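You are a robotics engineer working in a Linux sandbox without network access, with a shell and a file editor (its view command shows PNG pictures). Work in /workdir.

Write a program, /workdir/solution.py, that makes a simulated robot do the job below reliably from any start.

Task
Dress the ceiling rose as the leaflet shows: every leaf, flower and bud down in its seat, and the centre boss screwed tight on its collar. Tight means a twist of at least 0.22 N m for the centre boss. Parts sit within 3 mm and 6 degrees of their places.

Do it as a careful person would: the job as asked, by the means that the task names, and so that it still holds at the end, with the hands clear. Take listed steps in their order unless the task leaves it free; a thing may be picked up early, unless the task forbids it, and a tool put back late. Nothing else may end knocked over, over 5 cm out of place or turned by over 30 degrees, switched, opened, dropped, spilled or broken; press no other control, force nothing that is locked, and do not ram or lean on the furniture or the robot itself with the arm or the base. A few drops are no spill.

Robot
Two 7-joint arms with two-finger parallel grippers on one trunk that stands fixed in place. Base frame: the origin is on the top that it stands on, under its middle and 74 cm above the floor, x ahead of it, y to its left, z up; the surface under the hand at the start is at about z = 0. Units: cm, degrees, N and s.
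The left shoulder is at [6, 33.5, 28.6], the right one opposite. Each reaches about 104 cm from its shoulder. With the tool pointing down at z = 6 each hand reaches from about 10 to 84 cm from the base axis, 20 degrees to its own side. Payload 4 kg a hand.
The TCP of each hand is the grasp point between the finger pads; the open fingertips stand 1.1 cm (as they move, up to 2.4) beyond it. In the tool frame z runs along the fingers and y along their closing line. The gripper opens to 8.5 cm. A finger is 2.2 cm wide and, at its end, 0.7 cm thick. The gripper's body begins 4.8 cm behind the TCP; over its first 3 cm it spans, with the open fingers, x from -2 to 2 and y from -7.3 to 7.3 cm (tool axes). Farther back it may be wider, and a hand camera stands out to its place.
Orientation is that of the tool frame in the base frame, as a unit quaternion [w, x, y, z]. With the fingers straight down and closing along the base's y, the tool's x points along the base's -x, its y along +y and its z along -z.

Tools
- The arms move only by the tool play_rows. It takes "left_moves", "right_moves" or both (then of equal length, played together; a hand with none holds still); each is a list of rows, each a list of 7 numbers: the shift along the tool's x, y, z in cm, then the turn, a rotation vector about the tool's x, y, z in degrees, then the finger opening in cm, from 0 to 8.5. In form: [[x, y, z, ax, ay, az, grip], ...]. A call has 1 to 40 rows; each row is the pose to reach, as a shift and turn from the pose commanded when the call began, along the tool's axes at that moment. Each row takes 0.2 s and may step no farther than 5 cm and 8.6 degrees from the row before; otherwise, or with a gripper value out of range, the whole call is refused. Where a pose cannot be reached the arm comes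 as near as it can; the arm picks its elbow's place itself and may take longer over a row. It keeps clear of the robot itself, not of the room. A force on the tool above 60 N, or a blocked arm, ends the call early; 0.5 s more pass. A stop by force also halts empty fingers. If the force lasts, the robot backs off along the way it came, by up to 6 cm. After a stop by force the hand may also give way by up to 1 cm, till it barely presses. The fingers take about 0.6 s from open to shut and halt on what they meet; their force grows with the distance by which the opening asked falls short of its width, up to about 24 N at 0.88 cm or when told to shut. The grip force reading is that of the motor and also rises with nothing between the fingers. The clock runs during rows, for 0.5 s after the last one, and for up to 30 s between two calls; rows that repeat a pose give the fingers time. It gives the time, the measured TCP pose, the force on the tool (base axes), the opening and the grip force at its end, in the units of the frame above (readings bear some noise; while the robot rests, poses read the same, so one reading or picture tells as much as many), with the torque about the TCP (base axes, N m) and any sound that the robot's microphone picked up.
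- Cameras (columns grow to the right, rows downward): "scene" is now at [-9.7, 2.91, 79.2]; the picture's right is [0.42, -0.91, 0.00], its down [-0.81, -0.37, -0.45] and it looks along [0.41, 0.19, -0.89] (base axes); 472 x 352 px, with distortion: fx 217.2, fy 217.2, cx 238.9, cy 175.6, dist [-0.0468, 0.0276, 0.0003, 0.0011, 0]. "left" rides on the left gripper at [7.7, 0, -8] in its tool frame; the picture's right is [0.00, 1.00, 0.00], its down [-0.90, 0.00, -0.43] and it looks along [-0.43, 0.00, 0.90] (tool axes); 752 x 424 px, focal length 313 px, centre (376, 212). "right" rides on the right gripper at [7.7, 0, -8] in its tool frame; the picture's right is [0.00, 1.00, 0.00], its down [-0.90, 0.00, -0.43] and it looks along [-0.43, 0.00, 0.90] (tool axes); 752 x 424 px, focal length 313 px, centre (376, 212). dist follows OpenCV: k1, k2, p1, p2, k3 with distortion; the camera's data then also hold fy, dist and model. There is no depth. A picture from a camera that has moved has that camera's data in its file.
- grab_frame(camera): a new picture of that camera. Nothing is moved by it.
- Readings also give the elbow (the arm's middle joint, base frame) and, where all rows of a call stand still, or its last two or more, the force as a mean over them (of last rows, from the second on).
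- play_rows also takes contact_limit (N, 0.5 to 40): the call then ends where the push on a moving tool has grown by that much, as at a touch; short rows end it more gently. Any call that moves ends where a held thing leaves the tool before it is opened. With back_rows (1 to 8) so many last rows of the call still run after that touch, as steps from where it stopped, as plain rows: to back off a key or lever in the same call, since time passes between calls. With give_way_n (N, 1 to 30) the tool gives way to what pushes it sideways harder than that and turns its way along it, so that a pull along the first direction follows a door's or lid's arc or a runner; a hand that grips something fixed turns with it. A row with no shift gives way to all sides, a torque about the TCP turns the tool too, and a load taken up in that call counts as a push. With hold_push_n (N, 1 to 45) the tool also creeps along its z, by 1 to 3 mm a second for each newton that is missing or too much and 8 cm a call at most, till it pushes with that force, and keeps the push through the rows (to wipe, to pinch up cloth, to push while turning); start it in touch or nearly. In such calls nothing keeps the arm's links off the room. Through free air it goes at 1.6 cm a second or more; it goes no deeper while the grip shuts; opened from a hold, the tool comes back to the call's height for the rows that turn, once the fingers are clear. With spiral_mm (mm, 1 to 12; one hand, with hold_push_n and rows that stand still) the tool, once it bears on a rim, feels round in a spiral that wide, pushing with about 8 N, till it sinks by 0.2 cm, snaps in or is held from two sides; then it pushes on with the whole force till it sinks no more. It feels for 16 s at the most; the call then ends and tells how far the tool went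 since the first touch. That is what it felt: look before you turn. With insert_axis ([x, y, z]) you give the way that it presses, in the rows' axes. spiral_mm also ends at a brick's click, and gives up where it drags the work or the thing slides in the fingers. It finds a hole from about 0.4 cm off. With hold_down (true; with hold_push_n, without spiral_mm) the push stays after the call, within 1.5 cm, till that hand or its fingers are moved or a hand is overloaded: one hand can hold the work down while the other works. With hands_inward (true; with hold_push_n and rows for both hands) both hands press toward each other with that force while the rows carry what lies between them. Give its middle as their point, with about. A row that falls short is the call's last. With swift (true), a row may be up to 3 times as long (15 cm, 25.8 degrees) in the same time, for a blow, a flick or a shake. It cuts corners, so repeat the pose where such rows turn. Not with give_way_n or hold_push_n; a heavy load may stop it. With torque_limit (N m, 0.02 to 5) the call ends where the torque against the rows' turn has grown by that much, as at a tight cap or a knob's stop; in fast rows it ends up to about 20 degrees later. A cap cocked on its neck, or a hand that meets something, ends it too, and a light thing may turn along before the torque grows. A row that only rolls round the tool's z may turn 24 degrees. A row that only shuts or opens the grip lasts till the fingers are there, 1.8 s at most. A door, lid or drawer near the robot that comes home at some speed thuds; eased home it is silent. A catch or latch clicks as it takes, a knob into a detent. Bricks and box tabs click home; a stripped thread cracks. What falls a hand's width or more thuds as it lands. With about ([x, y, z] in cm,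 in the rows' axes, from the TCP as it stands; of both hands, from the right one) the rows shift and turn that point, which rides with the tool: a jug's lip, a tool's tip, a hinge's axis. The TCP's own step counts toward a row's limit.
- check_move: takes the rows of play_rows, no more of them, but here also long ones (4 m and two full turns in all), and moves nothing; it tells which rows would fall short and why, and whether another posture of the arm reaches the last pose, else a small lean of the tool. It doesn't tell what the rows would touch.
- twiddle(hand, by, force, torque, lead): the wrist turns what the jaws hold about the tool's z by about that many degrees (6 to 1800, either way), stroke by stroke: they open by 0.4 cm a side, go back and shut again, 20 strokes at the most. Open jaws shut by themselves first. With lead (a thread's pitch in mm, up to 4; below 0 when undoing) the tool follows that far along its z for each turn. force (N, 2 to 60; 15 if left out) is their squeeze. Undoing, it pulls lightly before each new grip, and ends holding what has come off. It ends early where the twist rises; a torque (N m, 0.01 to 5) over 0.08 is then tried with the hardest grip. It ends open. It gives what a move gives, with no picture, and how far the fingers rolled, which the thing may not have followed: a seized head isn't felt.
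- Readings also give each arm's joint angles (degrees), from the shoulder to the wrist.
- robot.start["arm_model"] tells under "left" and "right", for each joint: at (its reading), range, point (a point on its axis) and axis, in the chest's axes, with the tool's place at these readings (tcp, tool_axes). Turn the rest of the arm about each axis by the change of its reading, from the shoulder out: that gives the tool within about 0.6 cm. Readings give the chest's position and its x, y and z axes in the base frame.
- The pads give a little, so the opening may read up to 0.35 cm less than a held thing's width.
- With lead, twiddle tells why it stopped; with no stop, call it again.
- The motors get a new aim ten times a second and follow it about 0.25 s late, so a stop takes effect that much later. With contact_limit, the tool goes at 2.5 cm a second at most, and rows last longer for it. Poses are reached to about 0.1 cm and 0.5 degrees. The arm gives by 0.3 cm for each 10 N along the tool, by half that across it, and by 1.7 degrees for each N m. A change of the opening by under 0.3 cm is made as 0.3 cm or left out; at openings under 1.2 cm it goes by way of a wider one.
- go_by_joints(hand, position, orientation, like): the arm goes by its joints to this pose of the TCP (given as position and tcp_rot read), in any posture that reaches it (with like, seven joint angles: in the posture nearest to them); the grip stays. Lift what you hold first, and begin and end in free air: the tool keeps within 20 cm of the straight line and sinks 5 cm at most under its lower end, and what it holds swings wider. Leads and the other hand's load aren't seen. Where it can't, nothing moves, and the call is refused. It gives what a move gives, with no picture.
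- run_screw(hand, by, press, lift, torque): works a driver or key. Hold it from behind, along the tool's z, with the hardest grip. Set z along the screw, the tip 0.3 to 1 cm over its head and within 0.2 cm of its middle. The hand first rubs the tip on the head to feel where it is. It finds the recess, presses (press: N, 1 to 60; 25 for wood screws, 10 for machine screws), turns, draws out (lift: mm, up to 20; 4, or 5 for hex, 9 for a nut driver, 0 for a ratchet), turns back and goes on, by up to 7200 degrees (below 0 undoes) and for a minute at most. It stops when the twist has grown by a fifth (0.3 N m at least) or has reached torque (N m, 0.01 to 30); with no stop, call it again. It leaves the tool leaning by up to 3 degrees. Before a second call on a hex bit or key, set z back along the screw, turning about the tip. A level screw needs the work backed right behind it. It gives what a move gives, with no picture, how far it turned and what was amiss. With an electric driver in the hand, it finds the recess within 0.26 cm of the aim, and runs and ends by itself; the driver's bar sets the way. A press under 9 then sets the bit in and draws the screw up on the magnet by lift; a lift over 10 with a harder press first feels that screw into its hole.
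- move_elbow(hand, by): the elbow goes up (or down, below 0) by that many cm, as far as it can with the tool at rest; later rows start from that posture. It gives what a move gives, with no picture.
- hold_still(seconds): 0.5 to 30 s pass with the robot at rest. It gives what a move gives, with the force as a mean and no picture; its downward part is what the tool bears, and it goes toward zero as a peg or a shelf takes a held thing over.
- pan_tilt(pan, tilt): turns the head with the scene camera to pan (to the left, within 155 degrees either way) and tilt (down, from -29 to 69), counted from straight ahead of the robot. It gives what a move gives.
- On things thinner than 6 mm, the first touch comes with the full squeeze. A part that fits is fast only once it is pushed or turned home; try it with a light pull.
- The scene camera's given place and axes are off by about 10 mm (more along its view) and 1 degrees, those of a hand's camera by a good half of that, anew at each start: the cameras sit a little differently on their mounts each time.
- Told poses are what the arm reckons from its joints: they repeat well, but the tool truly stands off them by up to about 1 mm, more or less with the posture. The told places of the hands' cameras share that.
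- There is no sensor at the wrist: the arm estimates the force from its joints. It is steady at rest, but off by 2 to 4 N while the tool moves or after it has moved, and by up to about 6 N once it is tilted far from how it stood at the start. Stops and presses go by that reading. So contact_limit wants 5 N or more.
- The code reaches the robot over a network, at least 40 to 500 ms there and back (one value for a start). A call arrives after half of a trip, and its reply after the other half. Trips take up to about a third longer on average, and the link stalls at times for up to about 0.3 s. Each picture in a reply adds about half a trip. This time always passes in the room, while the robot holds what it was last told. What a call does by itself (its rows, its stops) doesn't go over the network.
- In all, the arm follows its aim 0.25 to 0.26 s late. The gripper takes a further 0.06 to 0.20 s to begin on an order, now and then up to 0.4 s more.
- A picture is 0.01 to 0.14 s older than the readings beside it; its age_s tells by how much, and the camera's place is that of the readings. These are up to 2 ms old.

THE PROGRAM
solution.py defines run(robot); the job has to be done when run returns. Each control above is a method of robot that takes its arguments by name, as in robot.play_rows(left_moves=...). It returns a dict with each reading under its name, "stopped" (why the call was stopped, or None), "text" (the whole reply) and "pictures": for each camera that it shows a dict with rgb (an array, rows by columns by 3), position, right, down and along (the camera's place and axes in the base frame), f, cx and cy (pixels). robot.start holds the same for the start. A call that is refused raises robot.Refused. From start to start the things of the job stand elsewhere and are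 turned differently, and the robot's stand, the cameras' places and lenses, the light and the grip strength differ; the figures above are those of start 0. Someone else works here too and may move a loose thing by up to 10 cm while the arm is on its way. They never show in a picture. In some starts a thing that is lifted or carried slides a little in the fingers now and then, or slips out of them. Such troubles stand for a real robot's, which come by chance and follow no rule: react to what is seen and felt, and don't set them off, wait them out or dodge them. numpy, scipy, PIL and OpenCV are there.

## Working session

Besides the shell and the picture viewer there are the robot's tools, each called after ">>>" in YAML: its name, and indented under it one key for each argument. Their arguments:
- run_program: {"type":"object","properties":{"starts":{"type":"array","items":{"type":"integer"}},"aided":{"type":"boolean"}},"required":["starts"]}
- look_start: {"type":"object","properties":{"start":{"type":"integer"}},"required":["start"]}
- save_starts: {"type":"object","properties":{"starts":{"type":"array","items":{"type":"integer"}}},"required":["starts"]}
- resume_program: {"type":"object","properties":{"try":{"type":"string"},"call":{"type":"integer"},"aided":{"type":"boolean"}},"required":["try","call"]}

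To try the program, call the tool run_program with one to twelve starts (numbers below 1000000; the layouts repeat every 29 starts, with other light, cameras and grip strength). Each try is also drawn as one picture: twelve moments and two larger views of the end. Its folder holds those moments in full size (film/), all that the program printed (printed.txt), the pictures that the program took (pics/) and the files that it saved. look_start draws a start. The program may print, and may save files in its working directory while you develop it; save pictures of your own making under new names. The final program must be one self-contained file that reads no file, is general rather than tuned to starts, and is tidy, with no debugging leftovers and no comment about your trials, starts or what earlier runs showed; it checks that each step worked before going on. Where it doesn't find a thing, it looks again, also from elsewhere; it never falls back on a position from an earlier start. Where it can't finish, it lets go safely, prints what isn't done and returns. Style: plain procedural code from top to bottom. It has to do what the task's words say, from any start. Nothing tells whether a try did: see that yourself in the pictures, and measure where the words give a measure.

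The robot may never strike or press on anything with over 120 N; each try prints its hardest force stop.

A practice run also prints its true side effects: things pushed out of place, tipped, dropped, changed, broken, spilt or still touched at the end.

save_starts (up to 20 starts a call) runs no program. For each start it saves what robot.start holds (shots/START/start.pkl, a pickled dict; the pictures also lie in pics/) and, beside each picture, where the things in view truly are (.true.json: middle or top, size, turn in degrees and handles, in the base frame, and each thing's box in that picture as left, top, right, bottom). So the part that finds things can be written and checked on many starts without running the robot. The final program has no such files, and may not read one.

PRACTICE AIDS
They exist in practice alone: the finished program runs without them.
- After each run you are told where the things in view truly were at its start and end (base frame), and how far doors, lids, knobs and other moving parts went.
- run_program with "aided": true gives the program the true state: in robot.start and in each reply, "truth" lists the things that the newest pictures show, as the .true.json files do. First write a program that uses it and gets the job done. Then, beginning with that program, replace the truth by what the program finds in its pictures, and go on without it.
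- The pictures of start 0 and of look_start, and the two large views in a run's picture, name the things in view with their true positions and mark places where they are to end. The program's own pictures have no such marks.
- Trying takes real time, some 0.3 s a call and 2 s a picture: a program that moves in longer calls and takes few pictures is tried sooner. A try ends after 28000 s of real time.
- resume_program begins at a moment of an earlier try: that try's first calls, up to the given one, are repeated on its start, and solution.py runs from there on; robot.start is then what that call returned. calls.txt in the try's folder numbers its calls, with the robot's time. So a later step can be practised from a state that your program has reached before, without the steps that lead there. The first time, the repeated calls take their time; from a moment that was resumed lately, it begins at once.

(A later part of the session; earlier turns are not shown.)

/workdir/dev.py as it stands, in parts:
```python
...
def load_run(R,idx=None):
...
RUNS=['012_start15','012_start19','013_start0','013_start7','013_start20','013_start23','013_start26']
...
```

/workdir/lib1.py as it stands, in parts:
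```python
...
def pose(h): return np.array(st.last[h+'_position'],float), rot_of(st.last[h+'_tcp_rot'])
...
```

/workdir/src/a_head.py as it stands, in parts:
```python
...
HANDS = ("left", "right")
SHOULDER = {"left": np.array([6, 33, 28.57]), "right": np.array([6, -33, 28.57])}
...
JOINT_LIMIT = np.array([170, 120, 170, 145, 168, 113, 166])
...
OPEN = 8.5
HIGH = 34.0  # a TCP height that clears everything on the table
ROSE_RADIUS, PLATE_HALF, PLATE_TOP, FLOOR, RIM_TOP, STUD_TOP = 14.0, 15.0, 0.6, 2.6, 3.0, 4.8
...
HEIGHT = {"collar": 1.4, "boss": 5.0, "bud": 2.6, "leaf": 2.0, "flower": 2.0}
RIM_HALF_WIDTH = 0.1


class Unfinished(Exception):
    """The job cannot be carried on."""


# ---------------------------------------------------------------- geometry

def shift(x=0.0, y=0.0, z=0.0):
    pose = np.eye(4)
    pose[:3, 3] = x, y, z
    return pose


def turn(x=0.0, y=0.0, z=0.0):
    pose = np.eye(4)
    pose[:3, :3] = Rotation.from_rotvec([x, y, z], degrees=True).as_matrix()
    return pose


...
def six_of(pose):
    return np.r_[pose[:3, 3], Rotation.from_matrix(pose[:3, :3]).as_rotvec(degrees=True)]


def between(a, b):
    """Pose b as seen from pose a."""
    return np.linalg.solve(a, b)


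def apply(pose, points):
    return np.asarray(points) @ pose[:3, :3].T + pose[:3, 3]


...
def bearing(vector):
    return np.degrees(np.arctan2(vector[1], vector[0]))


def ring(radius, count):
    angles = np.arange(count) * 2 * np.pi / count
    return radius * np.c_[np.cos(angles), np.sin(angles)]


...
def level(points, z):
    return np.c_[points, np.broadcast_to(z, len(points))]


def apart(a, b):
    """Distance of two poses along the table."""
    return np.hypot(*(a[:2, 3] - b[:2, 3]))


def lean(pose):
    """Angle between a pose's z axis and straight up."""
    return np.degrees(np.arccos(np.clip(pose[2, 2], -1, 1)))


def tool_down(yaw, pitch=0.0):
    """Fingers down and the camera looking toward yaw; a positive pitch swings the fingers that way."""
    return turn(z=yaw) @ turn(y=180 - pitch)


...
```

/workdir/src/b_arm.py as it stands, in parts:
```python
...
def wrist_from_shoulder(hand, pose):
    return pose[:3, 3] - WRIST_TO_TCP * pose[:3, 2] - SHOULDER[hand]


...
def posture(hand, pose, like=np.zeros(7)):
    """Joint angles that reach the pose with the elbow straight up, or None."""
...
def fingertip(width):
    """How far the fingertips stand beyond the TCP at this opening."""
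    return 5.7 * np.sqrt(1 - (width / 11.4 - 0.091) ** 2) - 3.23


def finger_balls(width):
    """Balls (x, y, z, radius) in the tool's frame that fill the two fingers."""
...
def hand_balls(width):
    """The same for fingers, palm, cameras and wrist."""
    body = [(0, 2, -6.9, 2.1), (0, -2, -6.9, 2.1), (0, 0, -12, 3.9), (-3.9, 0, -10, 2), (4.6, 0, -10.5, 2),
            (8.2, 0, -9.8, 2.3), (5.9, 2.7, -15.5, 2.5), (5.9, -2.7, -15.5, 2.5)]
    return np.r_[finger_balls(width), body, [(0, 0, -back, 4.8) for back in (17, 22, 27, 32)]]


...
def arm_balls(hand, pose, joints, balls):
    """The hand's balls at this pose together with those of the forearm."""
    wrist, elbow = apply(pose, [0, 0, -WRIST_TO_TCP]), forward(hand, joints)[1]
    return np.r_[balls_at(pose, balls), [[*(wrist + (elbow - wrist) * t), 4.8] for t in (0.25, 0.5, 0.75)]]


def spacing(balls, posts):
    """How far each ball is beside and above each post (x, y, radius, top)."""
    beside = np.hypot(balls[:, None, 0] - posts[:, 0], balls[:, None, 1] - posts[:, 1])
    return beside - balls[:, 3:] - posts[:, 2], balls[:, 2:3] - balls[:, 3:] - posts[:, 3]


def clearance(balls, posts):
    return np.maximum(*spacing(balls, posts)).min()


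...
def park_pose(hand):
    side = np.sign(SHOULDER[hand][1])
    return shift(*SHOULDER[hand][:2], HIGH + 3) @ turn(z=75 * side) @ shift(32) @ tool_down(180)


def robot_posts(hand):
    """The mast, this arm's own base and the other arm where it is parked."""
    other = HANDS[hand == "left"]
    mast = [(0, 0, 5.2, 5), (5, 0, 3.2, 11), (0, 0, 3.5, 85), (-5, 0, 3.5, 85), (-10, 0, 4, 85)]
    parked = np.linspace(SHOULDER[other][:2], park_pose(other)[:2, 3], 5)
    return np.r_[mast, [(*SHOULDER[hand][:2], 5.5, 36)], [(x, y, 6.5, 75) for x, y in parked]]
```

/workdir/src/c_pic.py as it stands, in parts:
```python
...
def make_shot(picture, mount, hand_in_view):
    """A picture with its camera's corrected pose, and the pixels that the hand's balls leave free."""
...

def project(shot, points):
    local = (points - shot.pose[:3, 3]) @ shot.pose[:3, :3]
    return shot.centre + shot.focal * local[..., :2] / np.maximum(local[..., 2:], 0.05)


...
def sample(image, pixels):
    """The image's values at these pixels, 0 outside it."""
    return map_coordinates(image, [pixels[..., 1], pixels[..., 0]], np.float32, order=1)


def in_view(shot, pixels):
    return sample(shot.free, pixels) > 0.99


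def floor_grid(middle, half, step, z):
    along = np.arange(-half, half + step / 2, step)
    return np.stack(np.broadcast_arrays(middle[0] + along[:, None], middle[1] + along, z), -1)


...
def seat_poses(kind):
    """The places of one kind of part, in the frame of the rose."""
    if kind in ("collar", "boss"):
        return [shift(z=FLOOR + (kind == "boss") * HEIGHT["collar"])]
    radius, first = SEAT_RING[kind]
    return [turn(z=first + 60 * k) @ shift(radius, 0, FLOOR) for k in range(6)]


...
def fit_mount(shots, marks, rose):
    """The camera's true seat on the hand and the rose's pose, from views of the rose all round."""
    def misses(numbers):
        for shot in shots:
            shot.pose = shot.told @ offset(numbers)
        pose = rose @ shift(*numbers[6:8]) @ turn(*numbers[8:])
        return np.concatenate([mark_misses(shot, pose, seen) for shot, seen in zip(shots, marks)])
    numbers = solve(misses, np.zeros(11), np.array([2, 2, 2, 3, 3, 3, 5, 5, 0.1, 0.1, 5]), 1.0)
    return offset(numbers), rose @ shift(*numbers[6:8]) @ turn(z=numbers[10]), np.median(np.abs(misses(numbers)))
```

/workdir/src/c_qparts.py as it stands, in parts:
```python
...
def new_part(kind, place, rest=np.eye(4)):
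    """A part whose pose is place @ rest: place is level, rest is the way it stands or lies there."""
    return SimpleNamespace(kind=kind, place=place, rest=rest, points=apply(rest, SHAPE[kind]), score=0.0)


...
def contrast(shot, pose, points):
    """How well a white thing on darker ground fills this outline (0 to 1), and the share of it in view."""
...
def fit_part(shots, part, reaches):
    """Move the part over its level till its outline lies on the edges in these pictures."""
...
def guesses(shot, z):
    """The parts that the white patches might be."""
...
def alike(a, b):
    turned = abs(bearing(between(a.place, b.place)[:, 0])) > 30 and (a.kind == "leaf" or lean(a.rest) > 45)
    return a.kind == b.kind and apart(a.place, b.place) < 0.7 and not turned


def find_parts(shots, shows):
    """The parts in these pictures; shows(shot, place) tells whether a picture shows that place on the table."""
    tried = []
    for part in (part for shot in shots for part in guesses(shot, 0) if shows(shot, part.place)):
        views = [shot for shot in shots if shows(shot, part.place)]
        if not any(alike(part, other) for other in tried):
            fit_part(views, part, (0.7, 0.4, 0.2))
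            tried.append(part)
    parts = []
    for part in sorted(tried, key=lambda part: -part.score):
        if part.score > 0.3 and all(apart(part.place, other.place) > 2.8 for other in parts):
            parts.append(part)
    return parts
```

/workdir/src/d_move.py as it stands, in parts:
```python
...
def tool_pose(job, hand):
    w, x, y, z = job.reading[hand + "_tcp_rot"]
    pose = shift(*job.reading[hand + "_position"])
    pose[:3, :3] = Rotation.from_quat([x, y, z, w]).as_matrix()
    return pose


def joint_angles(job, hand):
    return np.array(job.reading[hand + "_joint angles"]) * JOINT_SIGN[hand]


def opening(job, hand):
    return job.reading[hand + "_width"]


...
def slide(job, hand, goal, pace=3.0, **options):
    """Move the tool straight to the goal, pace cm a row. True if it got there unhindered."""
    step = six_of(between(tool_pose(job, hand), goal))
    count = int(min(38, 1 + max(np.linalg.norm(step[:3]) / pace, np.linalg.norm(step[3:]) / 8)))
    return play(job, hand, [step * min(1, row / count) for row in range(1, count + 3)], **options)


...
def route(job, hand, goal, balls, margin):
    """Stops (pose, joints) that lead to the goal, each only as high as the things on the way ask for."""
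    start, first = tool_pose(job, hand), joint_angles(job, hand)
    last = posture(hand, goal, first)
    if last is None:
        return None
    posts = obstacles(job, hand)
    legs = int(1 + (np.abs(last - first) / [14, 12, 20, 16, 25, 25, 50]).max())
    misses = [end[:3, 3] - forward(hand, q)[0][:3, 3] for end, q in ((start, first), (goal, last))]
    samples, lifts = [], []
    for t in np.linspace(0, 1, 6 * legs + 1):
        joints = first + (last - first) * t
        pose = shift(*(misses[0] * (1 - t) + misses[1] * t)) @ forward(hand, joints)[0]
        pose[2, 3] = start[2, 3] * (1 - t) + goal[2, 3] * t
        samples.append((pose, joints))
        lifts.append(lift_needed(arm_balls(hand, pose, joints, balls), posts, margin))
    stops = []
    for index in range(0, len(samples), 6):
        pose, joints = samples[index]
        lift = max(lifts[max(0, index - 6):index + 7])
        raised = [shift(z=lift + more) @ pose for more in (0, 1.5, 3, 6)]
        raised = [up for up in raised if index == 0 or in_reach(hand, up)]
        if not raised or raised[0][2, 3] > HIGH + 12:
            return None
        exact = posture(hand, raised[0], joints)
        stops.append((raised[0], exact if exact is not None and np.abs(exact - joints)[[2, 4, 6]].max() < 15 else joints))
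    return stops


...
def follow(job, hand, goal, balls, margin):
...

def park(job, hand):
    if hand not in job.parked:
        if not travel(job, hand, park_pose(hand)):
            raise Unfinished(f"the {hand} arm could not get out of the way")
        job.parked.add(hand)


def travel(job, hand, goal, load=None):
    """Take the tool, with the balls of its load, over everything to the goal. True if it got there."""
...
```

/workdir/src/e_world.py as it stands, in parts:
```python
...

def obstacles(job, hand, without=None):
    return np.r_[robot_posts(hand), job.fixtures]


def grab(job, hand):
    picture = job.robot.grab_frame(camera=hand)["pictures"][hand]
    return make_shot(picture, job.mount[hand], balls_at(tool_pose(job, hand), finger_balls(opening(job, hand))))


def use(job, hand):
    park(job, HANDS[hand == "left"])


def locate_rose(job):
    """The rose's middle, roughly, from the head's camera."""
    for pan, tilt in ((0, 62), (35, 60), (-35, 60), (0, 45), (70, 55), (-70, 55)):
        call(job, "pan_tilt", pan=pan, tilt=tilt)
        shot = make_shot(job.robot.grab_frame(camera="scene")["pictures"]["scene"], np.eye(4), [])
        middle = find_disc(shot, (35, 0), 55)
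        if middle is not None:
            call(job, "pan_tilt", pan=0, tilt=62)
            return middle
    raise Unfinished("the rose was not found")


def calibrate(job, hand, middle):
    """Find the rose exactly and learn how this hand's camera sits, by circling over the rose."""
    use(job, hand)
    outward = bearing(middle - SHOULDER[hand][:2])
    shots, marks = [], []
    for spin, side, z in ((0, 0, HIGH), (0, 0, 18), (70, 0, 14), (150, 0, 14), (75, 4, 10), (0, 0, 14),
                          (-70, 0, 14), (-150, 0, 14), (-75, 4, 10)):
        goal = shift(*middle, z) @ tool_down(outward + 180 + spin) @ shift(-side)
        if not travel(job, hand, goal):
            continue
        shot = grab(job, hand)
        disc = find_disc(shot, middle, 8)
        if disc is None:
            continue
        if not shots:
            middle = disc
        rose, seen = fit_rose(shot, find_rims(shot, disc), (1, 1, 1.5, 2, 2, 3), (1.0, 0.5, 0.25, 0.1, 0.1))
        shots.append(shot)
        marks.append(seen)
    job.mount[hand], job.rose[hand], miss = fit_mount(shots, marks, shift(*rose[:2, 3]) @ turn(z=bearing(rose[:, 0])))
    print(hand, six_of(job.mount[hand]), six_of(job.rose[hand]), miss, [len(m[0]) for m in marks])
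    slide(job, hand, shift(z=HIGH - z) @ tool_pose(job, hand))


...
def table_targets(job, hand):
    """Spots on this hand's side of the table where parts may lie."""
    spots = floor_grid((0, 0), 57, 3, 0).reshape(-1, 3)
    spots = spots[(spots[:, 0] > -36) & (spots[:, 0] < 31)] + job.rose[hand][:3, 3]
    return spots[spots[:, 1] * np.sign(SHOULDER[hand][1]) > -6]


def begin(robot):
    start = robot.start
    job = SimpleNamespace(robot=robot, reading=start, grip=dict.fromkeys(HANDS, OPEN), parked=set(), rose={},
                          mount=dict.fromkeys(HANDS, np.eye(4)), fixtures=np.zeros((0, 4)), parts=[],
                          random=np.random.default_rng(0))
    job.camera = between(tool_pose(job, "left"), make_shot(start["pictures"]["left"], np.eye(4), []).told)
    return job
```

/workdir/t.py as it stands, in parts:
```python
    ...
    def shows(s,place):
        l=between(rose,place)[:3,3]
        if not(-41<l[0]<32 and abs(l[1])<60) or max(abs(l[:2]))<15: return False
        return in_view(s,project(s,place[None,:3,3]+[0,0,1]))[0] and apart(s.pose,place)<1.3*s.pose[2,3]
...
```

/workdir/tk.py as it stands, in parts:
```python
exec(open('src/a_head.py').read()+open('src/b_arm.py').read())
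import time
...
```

View /workdir/v/a.png

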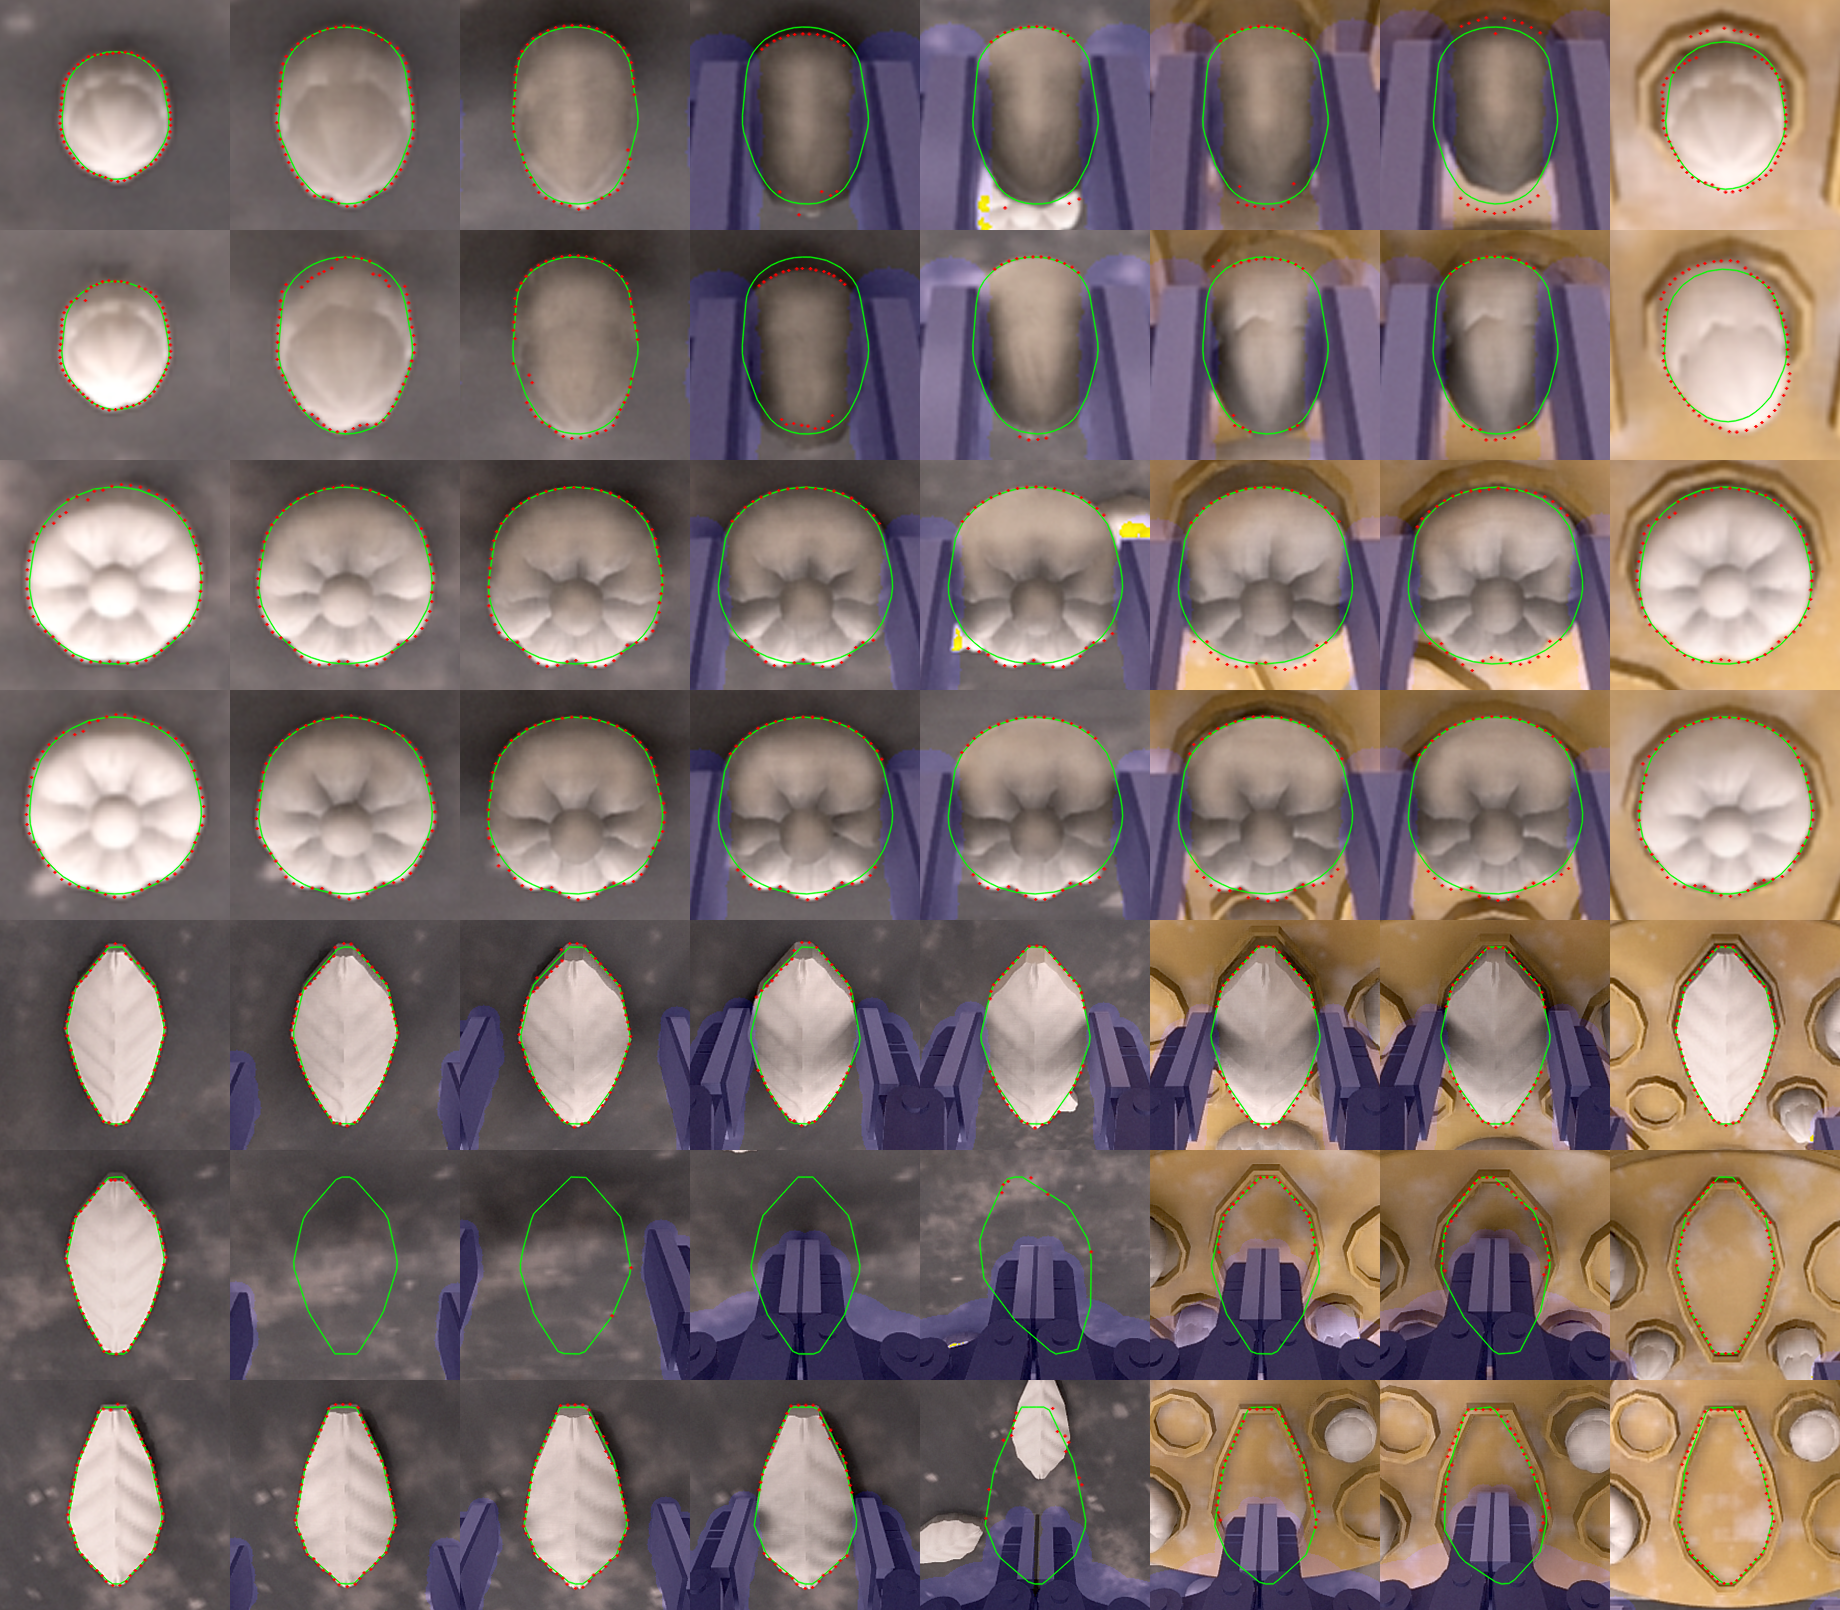

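```bash
cd /workdir; export OMP_NUM_THREADS=1; python3 - <<'E'
s=open('src/a_head.py').read()
s=s.replace('''    pose[:3, :3] = Rotation.from_rotvec([x, y, z], degrees=True).as_matrix()
''','''    pose[:3, :3] = cv2.Rodrigues(np.radians([x, y, z]))[0]
''')
s=s.replace('''RIM_HALF_WIDTH = 0.1
''','''RIM_HALF_WIDTH = 0.1
LEAFLET_HALF_WIDTH, LEAFLET_DEPTH, LEAFLET_HEIGHT = 21.1, 14.0, 26.3  # a tent: half its width, foot to ridge, ridge

ORDER = ("collar", "boss", "bud", "leaf", "flower")
WIDTH = {"collar": 5.6, "boss": 3.55, "bud": 1.8, "leaf": 4.0, "flower": 3.4}
# Where the pads meet a standing part (x, z), and how high the fingertips stay over its foot.
PINCH = {"collar": (0, 0.7, 0.3), "boss": (0, 2.0, 1.1), "bud": (0, 0.85, 0.55), "leaf": (0.62, 0.85, 0.55),
         "flower": (0, 0.85, 0.55)}
''')
s=s.replace('''def tool_down(''','''def flat(pose, z):
    """The pose set level at height z."""
    return shift(*pose[:2, 3], z) @ turn(z=bearing(pose[:, 0]))


def tool_down(''')
open('src/a_head.py','w').write(s)

s=open('src/c_pic.py').read()
s=s.replace('''def project(shot''','''def by_colour(shot):
    """The same picture with whiteness told by colour alone, for things that lie on the rose."""
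    return SimpleNamespace(**{**vars(shot), "white": 2 * np.log(shot.tint.clip(0.45, 0.8))})


def project(shot''')
s=s.replace("np.array([2, 2, 2, 3, 3, 3, 5, 5, 0.1, 0.1, 5]), 1.0)","(1.5, 1.5, 1.5, 1.2, 1.2, 1.2, 5, 5, 0.1, 0.1, 5), 1.0)")
open('src/c_pic.py','w').write(s)

s=open('src/c_qparts.py').read()
s=s[:s.index('def find_parts')]+'''def find_parts(shots, shows, known):
    """Parts besides the known ones; shows(shot, place) tells whether a picture shows that place on the table."""
    tried, parts = [], list(known)
    for part in (part for shot in shots for part in guesses(shot, 0) if shows(shot, part.place)):
        if not any(alike(part, other) for other in tried + known):
            fit_part([shot for shot in shots if shows(shot, part.place)], part, (0.7, 0.4, 0.2))
            tried.append(part)
    for part in sorted(tried, key=lambda part: -part.score):
        if part.score > 0.7 and all(apart(part.place, other.place) > 2.8 for other in parts):
            parts.append(part)
    return parts


def part_posts(part):
    """Posts (x, y, radius, top) that enclose the part."""
    if part.kind == "leaf":
        posts = [(-3.1, 0, 0.85, 1.6), (-1.5, 0, 1.55, 2), (0.6, 0, 2, 2), (2.2, 0, 1.6, 1.9)]
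    elif lean(part.rest) > 45:
        half, top = (HEIGHT[part.kind] - WIDTH[part.kind]) / 2 + 0.2, WIDTH[part.kind]
        posts = [(-half, 0, top / 2, top), (0, 0, top / 2, top), (half, 0, top / 2, top)]
    else:
        posts = [(0, 0, WIDTH[part.kind] / 2, 0.8 * HEIGHT[part.kind]), (0, 0, WIDTH[part.kind] / 4, HEIGHT[part.kind])]
    posts = np.array(posts, float)
    return np.c_[apply(part.place, level(posts[:, :2], 0))[:, :2], posts[:, 2], posts[:, 3] + part.place[2, 3]]


def part_balls(part):
    """Balls, in the frame of the part's place, that cover its underside."""
    return level(cv2.convexHull(part.points[:, :2].astype(np.float32))[::2, 0], 0.3) @ np.eye(3, 4) + [0, 0, 0, 0.3]


# ---------------------------------------------------------------- the leaflet and other things that stay

def least_white(shots, grid):
    """For each spot of the table, how much whiter than the table it is in the picture that shows it darkest."""
    layers = []
    for shot in shots:
        pixels = project(shot, grid)
        seen = in_view(shot, pixels) & (np.linalg.norm(grid - shot.pose[:3, 3], axis=2) < 1.7 * shot.pose[2, 3])
        white = sample(shot.white, pixels)
        layers.append(np.where(seen, white - np.percentile(white[seen], 25), np.inf))
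    return np.nan_to_num(np.min(layers, 0), posinf=0).astype(np.float32)


def find_leaflet(white, grid):
    """The middle of the leaflet's lower edge, with x pointing to its back, or None."""
    spots, found = floor_grid((0, 0), 25, 0.5, 0), []
    for yaw in range(-40, 41):
        x, y, _ = np.moveaxis(apply(turn(z=-yaw), spots), 2, 0)
        inside = (x > 0) & (x < 1.5) & (np.abs(y) < LEAFLET_HALF_WIDTH)
        outside = (np.abs(x + 0.25) < 1.75) & (np.abs(y) < LEAFLET_HALF_WIDTH + 3) & ~inside
        score = cv2.filter2D(white.clip(0, 1), -1, inside / inside.sum() - outside / outside.sum())
        found.append((score.max(), *grid.reshape(-1, 3)[score.argmax(), :2], yaw))
    score, x, y, yaw = max(found)
    return shift(x, y) @ turn(z=yaw) if score > 0.45 else None


def leaflet_posts(leaflet):
    posts = []
    for x, radius in ((0.7, 1), (2.2, 1.2), (4, 1.5), (6.2, 1.8), (9, 2.2), (13, 3), (18, 4), (24, 4)):
        side = LEAFLET_HALF_WIDTH + 1 - radius
        top = min(LEAFLET_HEIGHT, 1 + x * LEAFLET_HEIGHT / LEAFLET_DEPTH)
        posts += [(*apply(leaflet, (x, y, 0))[:2], radius, top) for y in np.linspace(-side, side, int(1.4 * side / radius) + 2)]
    return np.array(posts)


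def decor_posts(white, grid):
    """Posts on white things that are larger than any part."""
    solid = cv2.morphologyEx(np.uint8(white > 0.85), cv2.MORPH_CLOSE, np.ones((3, 3)))
    solid = cv2.morphologyEx(solid, cv2.MORPH_OPEN, cv2.getStructuringElement(cv2.MORPH_ELLIPSE, (15, 15)))
    spots = grid[::4, ::4][solid[::4, ::4] > 0]
    return np.c_[spots[:, :2], np.full(len(spots), 2.0), np.full(len(spots), 4.5)]


def rose_posts(rose):
    """The disc with its rims, the stud and the plate's corners."""
    posts = [(0, 0, ROSE_RADIUS, FLOOR), (0, 0, 0.4, STUD_TOP)] + [(x, y, 4.5, RIM_TOP) for x, y in ring(9.5, 24)]
    for quarter in range(4):
        edge = apply(turn(z=90 * quarter), level([(PLATE_HALF - 1.3, y) for y in np.linspace(-13.7, 13.7, 15)], 0))
        posts += [(x, y, 1.5, PLATE_TOP) for x, y, _ in edge]
    posts = np.array(posts)
    return np.c_[apply(rose, level(posts[:, :2], 0))[:, :2], posts[:, 2:]]
'''
open('src/c_qparts.py','w').write(s)

s=open('src/d_move.py').read()
s=s.replace('''    posts = obstacles(job, hand)
''','''    posts = np.r_[obstacles(job, hand), [(0, 0, 300, HEIGHT["bud"])]]
''')
s=s[:s.index('def park(')]+'''def travel(job, hand, goal, load=np.zeros((0, 4))):
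    """Take the tool, with the balls of its load, over everything to the goal. True if it got there."""
    job.parked.discard(hand)
    balls, margin = np.r_[hand_balls(opening(job, hand)), load], 1.0 if len(load) else 1.5
    if follow(job, hand, goal, balls, margin):
        return True
    if posture(hand, goal) is None:
        return False
    for swing, reach, z in job.random.permutation([(0, 36, 14), (0, 32, HIGH), (40, 36, 14), (-25, 40, 14)]):
        halfway = shift(*SHOULDER[hand][:2], z) @ turn(z=swing * np.sign(SHOULDER[hand][1])) @ shift(reach) @ tool_down(180)
        if follow(job, hand, halfway, balls, margin) and follow(job, hand, goal, balls, margin):
            return True
    return False


def park(job, hand):
    if hand not in job.parked:
        if not travel(job, hand, park_pose(hand)):
            raise Unfinished(f"the {hand} arm could not get out of the way")
        job.parked.add(hand)


def use(job, hand):
    park(job, HANDS[hand == "left"])
'''
open('src/d_move.py','w').write(s)

s=open('src/e_world.py').read()
a=s.index('def obstacles'); b=s.index('def grab')
s=s[:a]+'''def obstacles(job, hand, without=None):
    """Posts (x, y, radius, top) on everything that this arm has to keep clear of."""
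    parts = [part for part in job.loose + list(job.seated.values()) if part is not without]
    rose = [rose_posts(job.rose[hand])] if hand in job.rose else []
    return np.concatenate([robot_posts(hand), job.fixtures, *rose, *map(part_posts, parts)])


'''+s[b:]
a=s.index('def use('); b=s.index('def locate_rose')
s=s[:a]+s[b:]
s=s.replace('''    print(hand, six_of(job.mount[hand]), six_of(job.rose[hand]), miss, [len(m[0]) for m in marks])
    slide(job, hand, shift(z=HIGH - z) @ tool_pose(job, hand))
''','''    print(hand, six_of(job.mount[hand]), six_of(job.rose[hand]), miss, [len(m[0]) for m in marks])
''')
s=s[:s.index('def begin')]+'''def shows(job, shot, place):
    """Whether the picture shows this place on the open table, with room round it and nothing tall in the way."""
    x, y, _ = between(job.rose["left"], place)[:3, 3]
    if not (-41 < x < 36 and abs(y) < 62) or max(abs(x), abs(y)) < PLATE_HALF:
        return False
    spot = place[:3, 3] + [0, 0, 1]
    sight = spot + np.outer(np.linspace(0, 0.7, 20), shot.pose[:3, 3] - spot)
    standing = np.r_[job.fixtures, robot_posts("left")[:6], robot_posts("right")[5:6]]
    return (apart(shot.pose, place) < 1.3 * shot.pose[2, 3] and clearance(level(sight, 0), standing) > 0
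            and in_view(shot, project(shot, spot + level(ring(0.8, 6), 0))).all())


def update_parts(job, shots):
    """Bring the list of loose parts in line with these pictures."""
    known = []
    for part in job.loose:
        views = [shot for shot in shots if shows(job, shot, part.place) and contrast(shot, part.place, part.points)[1] > 0.9]
        if views:
            fit_part(views, part, (0.7, 0.4, 0.2))
        if not views or part.score > 0.6:
            known.append(part)
    job.loose = find_parts(shots, lambda shot, place: shows(job, shot, place), known)


def look_round(job):
    """Learn where the leaflet, the decor and the loose parts are."""
    shots = [shot for hand in HANDS for shot in survey(job, hand, table_targets(job, hand))]
    grid = floor_grid(job.rose["left"][:2, 3], 64, 0.5, 0)
    white = least_white(shots, grid)
    leaflet = find_leaflet(white, grid)
    if leaflet is None:
        raise Unfinished("the leaflet was not found")
    white[np.abs(grid[..., 0] - job.rose["left"][0, 3]) > 42] = 0
    job.fixtures = np.r_[leaflet_posts(leaflet), decor_posts(white, grid)]
    update_parts(job, shots)


def begin(robot):
    start = robot.start
    job = SimpleNamespace(robot=robot, reading=start, grip=dict.fromkeys(HANDS, OPEN), parked=set(), rose={},
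                          mount=dict.fromkeys(HANDS, np.eye(4)), fixtures=np.zeros((0, 4)), loose=[], seated={},
                          failed=[], random=np.random.default_rng(0))
    job.camera = between(tool_pose(job, "left"), make_shot(start["pictures"]["left"], np.eye(4), []).told)
    return job
'''
open('src/e_world.py','w').write(s)
E
cat > src/f_plan.py <<'E'


# ---------------------------------------------------------------- choosing a grasp

def pinch(kind, x, z, gap, spin, pitch):
    """The tool's pose with the pads on the spot (x, 0, z) and the fingertips' lower corner at the height gap."""
    slope = np.radians(pitch)
    aside = 0.7 * np.clip(pitch / 40, -1, 1) if z < 1.2 else 0
    depth = (z - gap - (1.1 - abs(aside)) * abs(np.sin(slope))) / np.cos(slope)
    return shift(x, 0, z) @ tool_down(spin, pitch) @ shift(-aside, 0, depth - fingertip(WIDTH[kind]))


def holds(part, pitches, gap=None):
    """Poses of the tool on the part, in the frame of the part's place."""
    if lean(part.rest) > 45:
        return [pinch(part.kind, -0.4, WIDTH[part.kind] / 2, 0.45, spin, pitch) for spin in (180, 0) for pitch in pitches]
    x, z, usual = PINCH[part.kind]
    spins = (0, 180) if part.kind == "leaf" else (0,)
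    return [pinch(part.kind, x, z, gap or usual, spin, pitch) for spin in spins for pitch in pitches]


def spins_of(part):
    """The turns about the vertical that leave the part as it is."""
    return [0] if part.kind == "leaf" or lean(part.rest) > 45 else range(0, 360, 20)


def look_pose(tool):
    """From where the camera looks nearly straight down on what the tool would hold at this pose."""
    return shift(z=3.2) @ tool @ shift(-4.5 * max(0, 1 - (180 - lean(tool)) / 30), 0, -3.5)


def ease(job, hand, tool, balls, posts):
    """How well the arm gets to this pose from above: below 0 not at all, at best 3."""
    spots = tool, shift(z=4.5) @ tool, look_pose(tool)
    postures = [posture(hand, spot) for spot in spots]
    if any(joints is None for joints in postures) or np.ptp(postures, axis=0).max() > 60:
        return -1
    if any(who == hand and apart(pose, tool) < 2 and np.linalg.norm(six_of(between(pose, tool))[3:]) < 25 for who, pose in job.failed):
        return -1
    near = posts[np.hypot(*(posts[:, :2] - tool[:2, 3]).T) - posts[:, 2] < 45]
    arm = arm_balls(hand, tool, postures[0], balls)
    large = arm[:, 3] > 1
    room = min(clearance(arm[~large], near[near[:, 3] > tool[2, 3] - fingertip(0) + 0.1]), clearance(arm[large], near) - 0.5,
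               clearance(arm_balls(hand, spots[2], postures[2], hand_balls(OPEN)), near) - 1, (arm[large, 2] - arm[large, 3]).min() - 0.5)
    spans = np.array([np.linalg.norm(wrist_from_shoulder(hand, spot)) for spot in spots])
    slack = min((JOINT_LIMIT - np.abs(postures)).min() / 10, (72.6 - spans.max()) / 3, 1)
    return room - 0.1 if room < 0.1 else min(room, 2) + slack - 0.1


def easiest(job, hand, places, hold, spins, balls, posts):
    """The best of these places, each turned in any of these ways, for the tool to hold a part at."""
    now = joint_angles(job, hand)
    best = -np.inf, None, None
    for number, place in enumerate(places):
        for turned in (place @ turn(z=spin) for spin in spins):
            score = ease(job, hand, turned @ hold, balls, posts)
            if score > 0:
                score += 0.3 - np.abs(posture(hand, turned @ hold) - now).max() / 1200
                best = max(best, (score, number, turned), key=lambda option: option[0])
    return best


def best_pick(job, hand, part, hold):
    balls = np.r_[hand_balls(WIDTH[part.kind] + 1.3), finger_balls(WIDTH[part.kind])]
    score, _, place = easiest(job, hand, [part.place], hold, spins_of(part), balls, obstacles(job, hand, part))
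    return score, place


def plan_to_seat(job, parts, seats, pitches):
    """The easiest way to take one of the standing parts straight to one of the seats, or None."""
    plans = []
    for hand in HANDS:
        posts = obstacles(job, hand, job.seated.get(("collar", 0)) if parts[0].kind == "boss" else None)
        places = [job.rose[hand] @ seat_poses(kind)[number] for kind, number in seats]
        for hold in holds(parts[0], pitches):
            put, number, goal = easiest(job, hand, places, hold, spins_of(parts[0]), hand_balls(WIDTH[parts[0].kind] + 0.8), posts)
            for part in parts if put > 0 else []:
                pick, place = best_pick(job, hand, part, hold)
                score = min(pick, put) + 0.2 * (pick + put) + 0.7 * (hand not in job.parked)
                if pick > 0:
                    plans.append(SimpleNamespace(score=score, hand=hand, part=part, place=place, hold=hold, goal=goal,
                                                 rest=part.rest, seat=seats[number]))
    return max(plans, key=lambda plan: plan.score, default=None)


def plan_direct(job, parts, seats):
    parts = [part for part in parts if lean(part.rest) < 45]
    choices = [[0]] if seats[0][0] == "boss" else [[0], [-8, 8], [-16, 16]]
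    plans = []
    for pitches in choices if parts else []:
        plans += filter(None, [plan_to_seat(job, parts, seats, pitches)])
        if plans and plans[-1].score > 1.5:
            break
    return max(plans, key=lambda plan: plan.score, default=None)


def free_spots(job, hand, part):
    """Places on the table to set the part down at, the roomiest and nearest first."""
    posts = obstacles(job, hand, part)
    spots = apply(job.rose[hand], floor_grid((-3, 0), 45, 3, 0).reshape(-1, 3))
    spots = spots[np.abs(spots[:, 0] - job.rose[hand][0, 3] + 3) < 28]
    room = (spacing(level(spots, 0), posts)[0] - 0.4 * posts[:, 3].clip(0, 15)).min(1)
    distance = np.hypot(*(spots - part.place[:3, 3])[:, :2].T) + np.hypot(*(spots - job.rose[hand][:3, 3])[:, :2].T)
    merit = np.minimum(room, 6) - distance / 25
    return [shift(*spots[index]) for index in np.argsort(-merit) if room[index] > 3.3][:60]


def plan_by_table(job, part, seats, stand_up, pitches):
    """A way to set the part down elsewhere, stood up if asked, so that its next move can be made; or None."""
    picks = []
    for hand in HANDS:
        for hold in holds(part, pitches, 0.3)[:len(pitches) if stand_up else None]:
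            score, place = best_pick(job, hand, part, hold)
            if score > 0:
                picks.append((score - abs(180 - lean(hold)) / 40, hand, place, hold))
    for _, hand, place, hold in sorted(picks, key=lambda pick: -pick[0])[:4]:
        rest = np.eye(4) if stand_up else part.rest
        after = rest @ between(part.rest, hold)
        balls, posts = hand_balls(WIDTH[part.kind] + 1.3), obstacles(job, hand, part)
        for spot in free_spots(job, hand, part):
            for spin in job.random.permutation(range(0, 360, 30)):
                goal = spot @ turn(z=spin)
                if ease(job, hand, goal @ after, balls, posts) < 1.2:
                    continue
                there = new_part(part.kind, goal, rest)
                imagined = SimpleNamespace(**{**vars(job), "loose": [other for other in job.loose if other is not part]})
                if plan_stand_up(imagined, there, seats) if lean(rest) > 45 else plan_direct(imagined, [there], seats):
                    return SimpleNamespace(hand=hand, part=part, place=place, hold=hold, goal=goal, rest=rest, seat=None)
                if len(spins_of(there)) > 1:
                    break
    return None


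def plan_stand_up(job, part, seats):
    return plan_by_table(job, part, seats, True, (26, 32, 38))


def plan_next(job, kind, seats):
    """The next move for this kind of part: to its seat if that can be done, else to a better place on the table."""
    parts = [part for part in job.loose if part.kind == kind]
    plan = plan_direct(job, parts, seats)
    for part in parts:
        if plan is None and lean(part.rest) > 45:
            plan = plan_stand_up(job, part, seats)
        for pitches in ((0, -15, 15), (-30, -45, 30)):
            plan = plan or plan_by_table(job, part, seats, False, pitches)
    return plan
E
cat > t3.py <<'E'
from dev import *
import copy
for R in RUNS[int(sys.argv[1]):int(sys.argv[2])]:
    A=load_run('runs/'+R); S=[s for s in A if s.hand!='scene' and not s.cal and s.pose[2,3]>38]
    job=SimpleNamespace(reading=S[-1].last,parked={'left'},rose={s.hand:s.rose for s in S},fixtures=np.zeros((0,4)),loose=[],seated={},failed=[],random=np.random.default_rng(0))
    survey=lambda job,hand,t:[s for s in S if s.hand==hand]
    t=time.time(); look_round(job); print(R,job.rose['left'][:2,3],len(job.fixtures),sorted(p.kind[:2] for p in job.loose),round(min(p.score for p in job.loose),2),time.time()-t)
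    pickle.dump(job,open('v/job_'+R+'.pkl','wb'))
    for kind in ORDER:
        while True:
            seats=[(kind,n) for n in range(len(seat_poses(kind))) if (kind,n) not in job.seated]
            if not seats: break
            t=time.time(); p=plan_next(job,kind,seats)
            if p is None: print('NO PLAN',kind,[q.place[:2,3] for q in job.loose if q.kind==kind]); break
            print('  ',kind,p.hand[0],p.place[:2,3].round(),'pitch',round(180-lean(p.hold)),p.seat or p.goal[:2,3].round(),round(getattr(p,'score',0),1),'%.1fs'%(time.time()-t),end=';')
            job.loose=[q for q in job.loose if q is not p.part]; q=new_part(kind,p.goal,p.rest); job.parked={HANDS[p.hand=='left']}
            if p.seat: job.seated[p.seat]=q
            else: job.loose.append(q)
    print()
E
(python3 t3.py 0 4 > v/o1.txt 2>&1 &  python3 t3.py 4 7 > v/o2.txt 2>&1; wait); cat v/o1.txt v/o2.txt | sed 's/   / /g; s/  / /g'
```

```text
Traceback (most recent call last):
 File "<string>", line 700, in go_by_joints
 File "<string>", line 622, in call
AttributeError: 'types.SimpleNamespace' object has no attribute 'robot'

During handling of the above exception, another exception occurred:

Traceback (most recent call last):
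 File "/workdir/t3.py", line 7, in <module>
 t=time.time(); look_round(job); print(R,job.rose['left'][:2,3],len(job.fixtures),sorted(p.kind[:2] for p in job.loose),round(min(p.score for p in job.loose),2),time.time()-t)
    ~~~~~~~~~~^^^^^
 File "<string>", line 860, in look_round
 File "<string>", line 794, in survey
 File "<string>", line 740, in use
 File "<string>", line 734, in park
 File "<string>", line 721, in travel
 File "<string>", line 712, in follow
 File "<string>", line 712, in <genexpr>
 File "<string>", line 702, in go_by_joints
AttributeError: 'types.SimpleNamespace' object has no attribute 'robot'
Traceback (most recent call last):
 File "<string>", line 700, in go_by_joints
 File "<string>", line 622, in call
AttributeError: 'types.SimpleNamespace' object has no attribute 'robot'

During handling of the above exception, another exception occurred:

Traceback (most recent call last):
 File "/workdir/t3.py", line 7, in <module>
 t=time.time(); look_round(job); print(R,job.rose['left'][:2,3],len(job.fixtures),sorted(p.kind[:2] for p in job.loose),round(min(p.score for p in job.loose),2),time.time()-t)
    ~~~~~~~~~~^^^^^
 File "<string>", line 860, in look_round
 File "<string>", line 794, in survey
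 File "<string>", line 740, in use
 File "<string>", line 734, in park
 File "<string>", line 721, in travel
 File "<string>", line 712, in follow
 File "<string>", line 712, in <genexpr>
 File "<string>", line 702, in go_by_joints
AttributeError: 'types.SimpleNamespace' object has no attribute 'robot'
```

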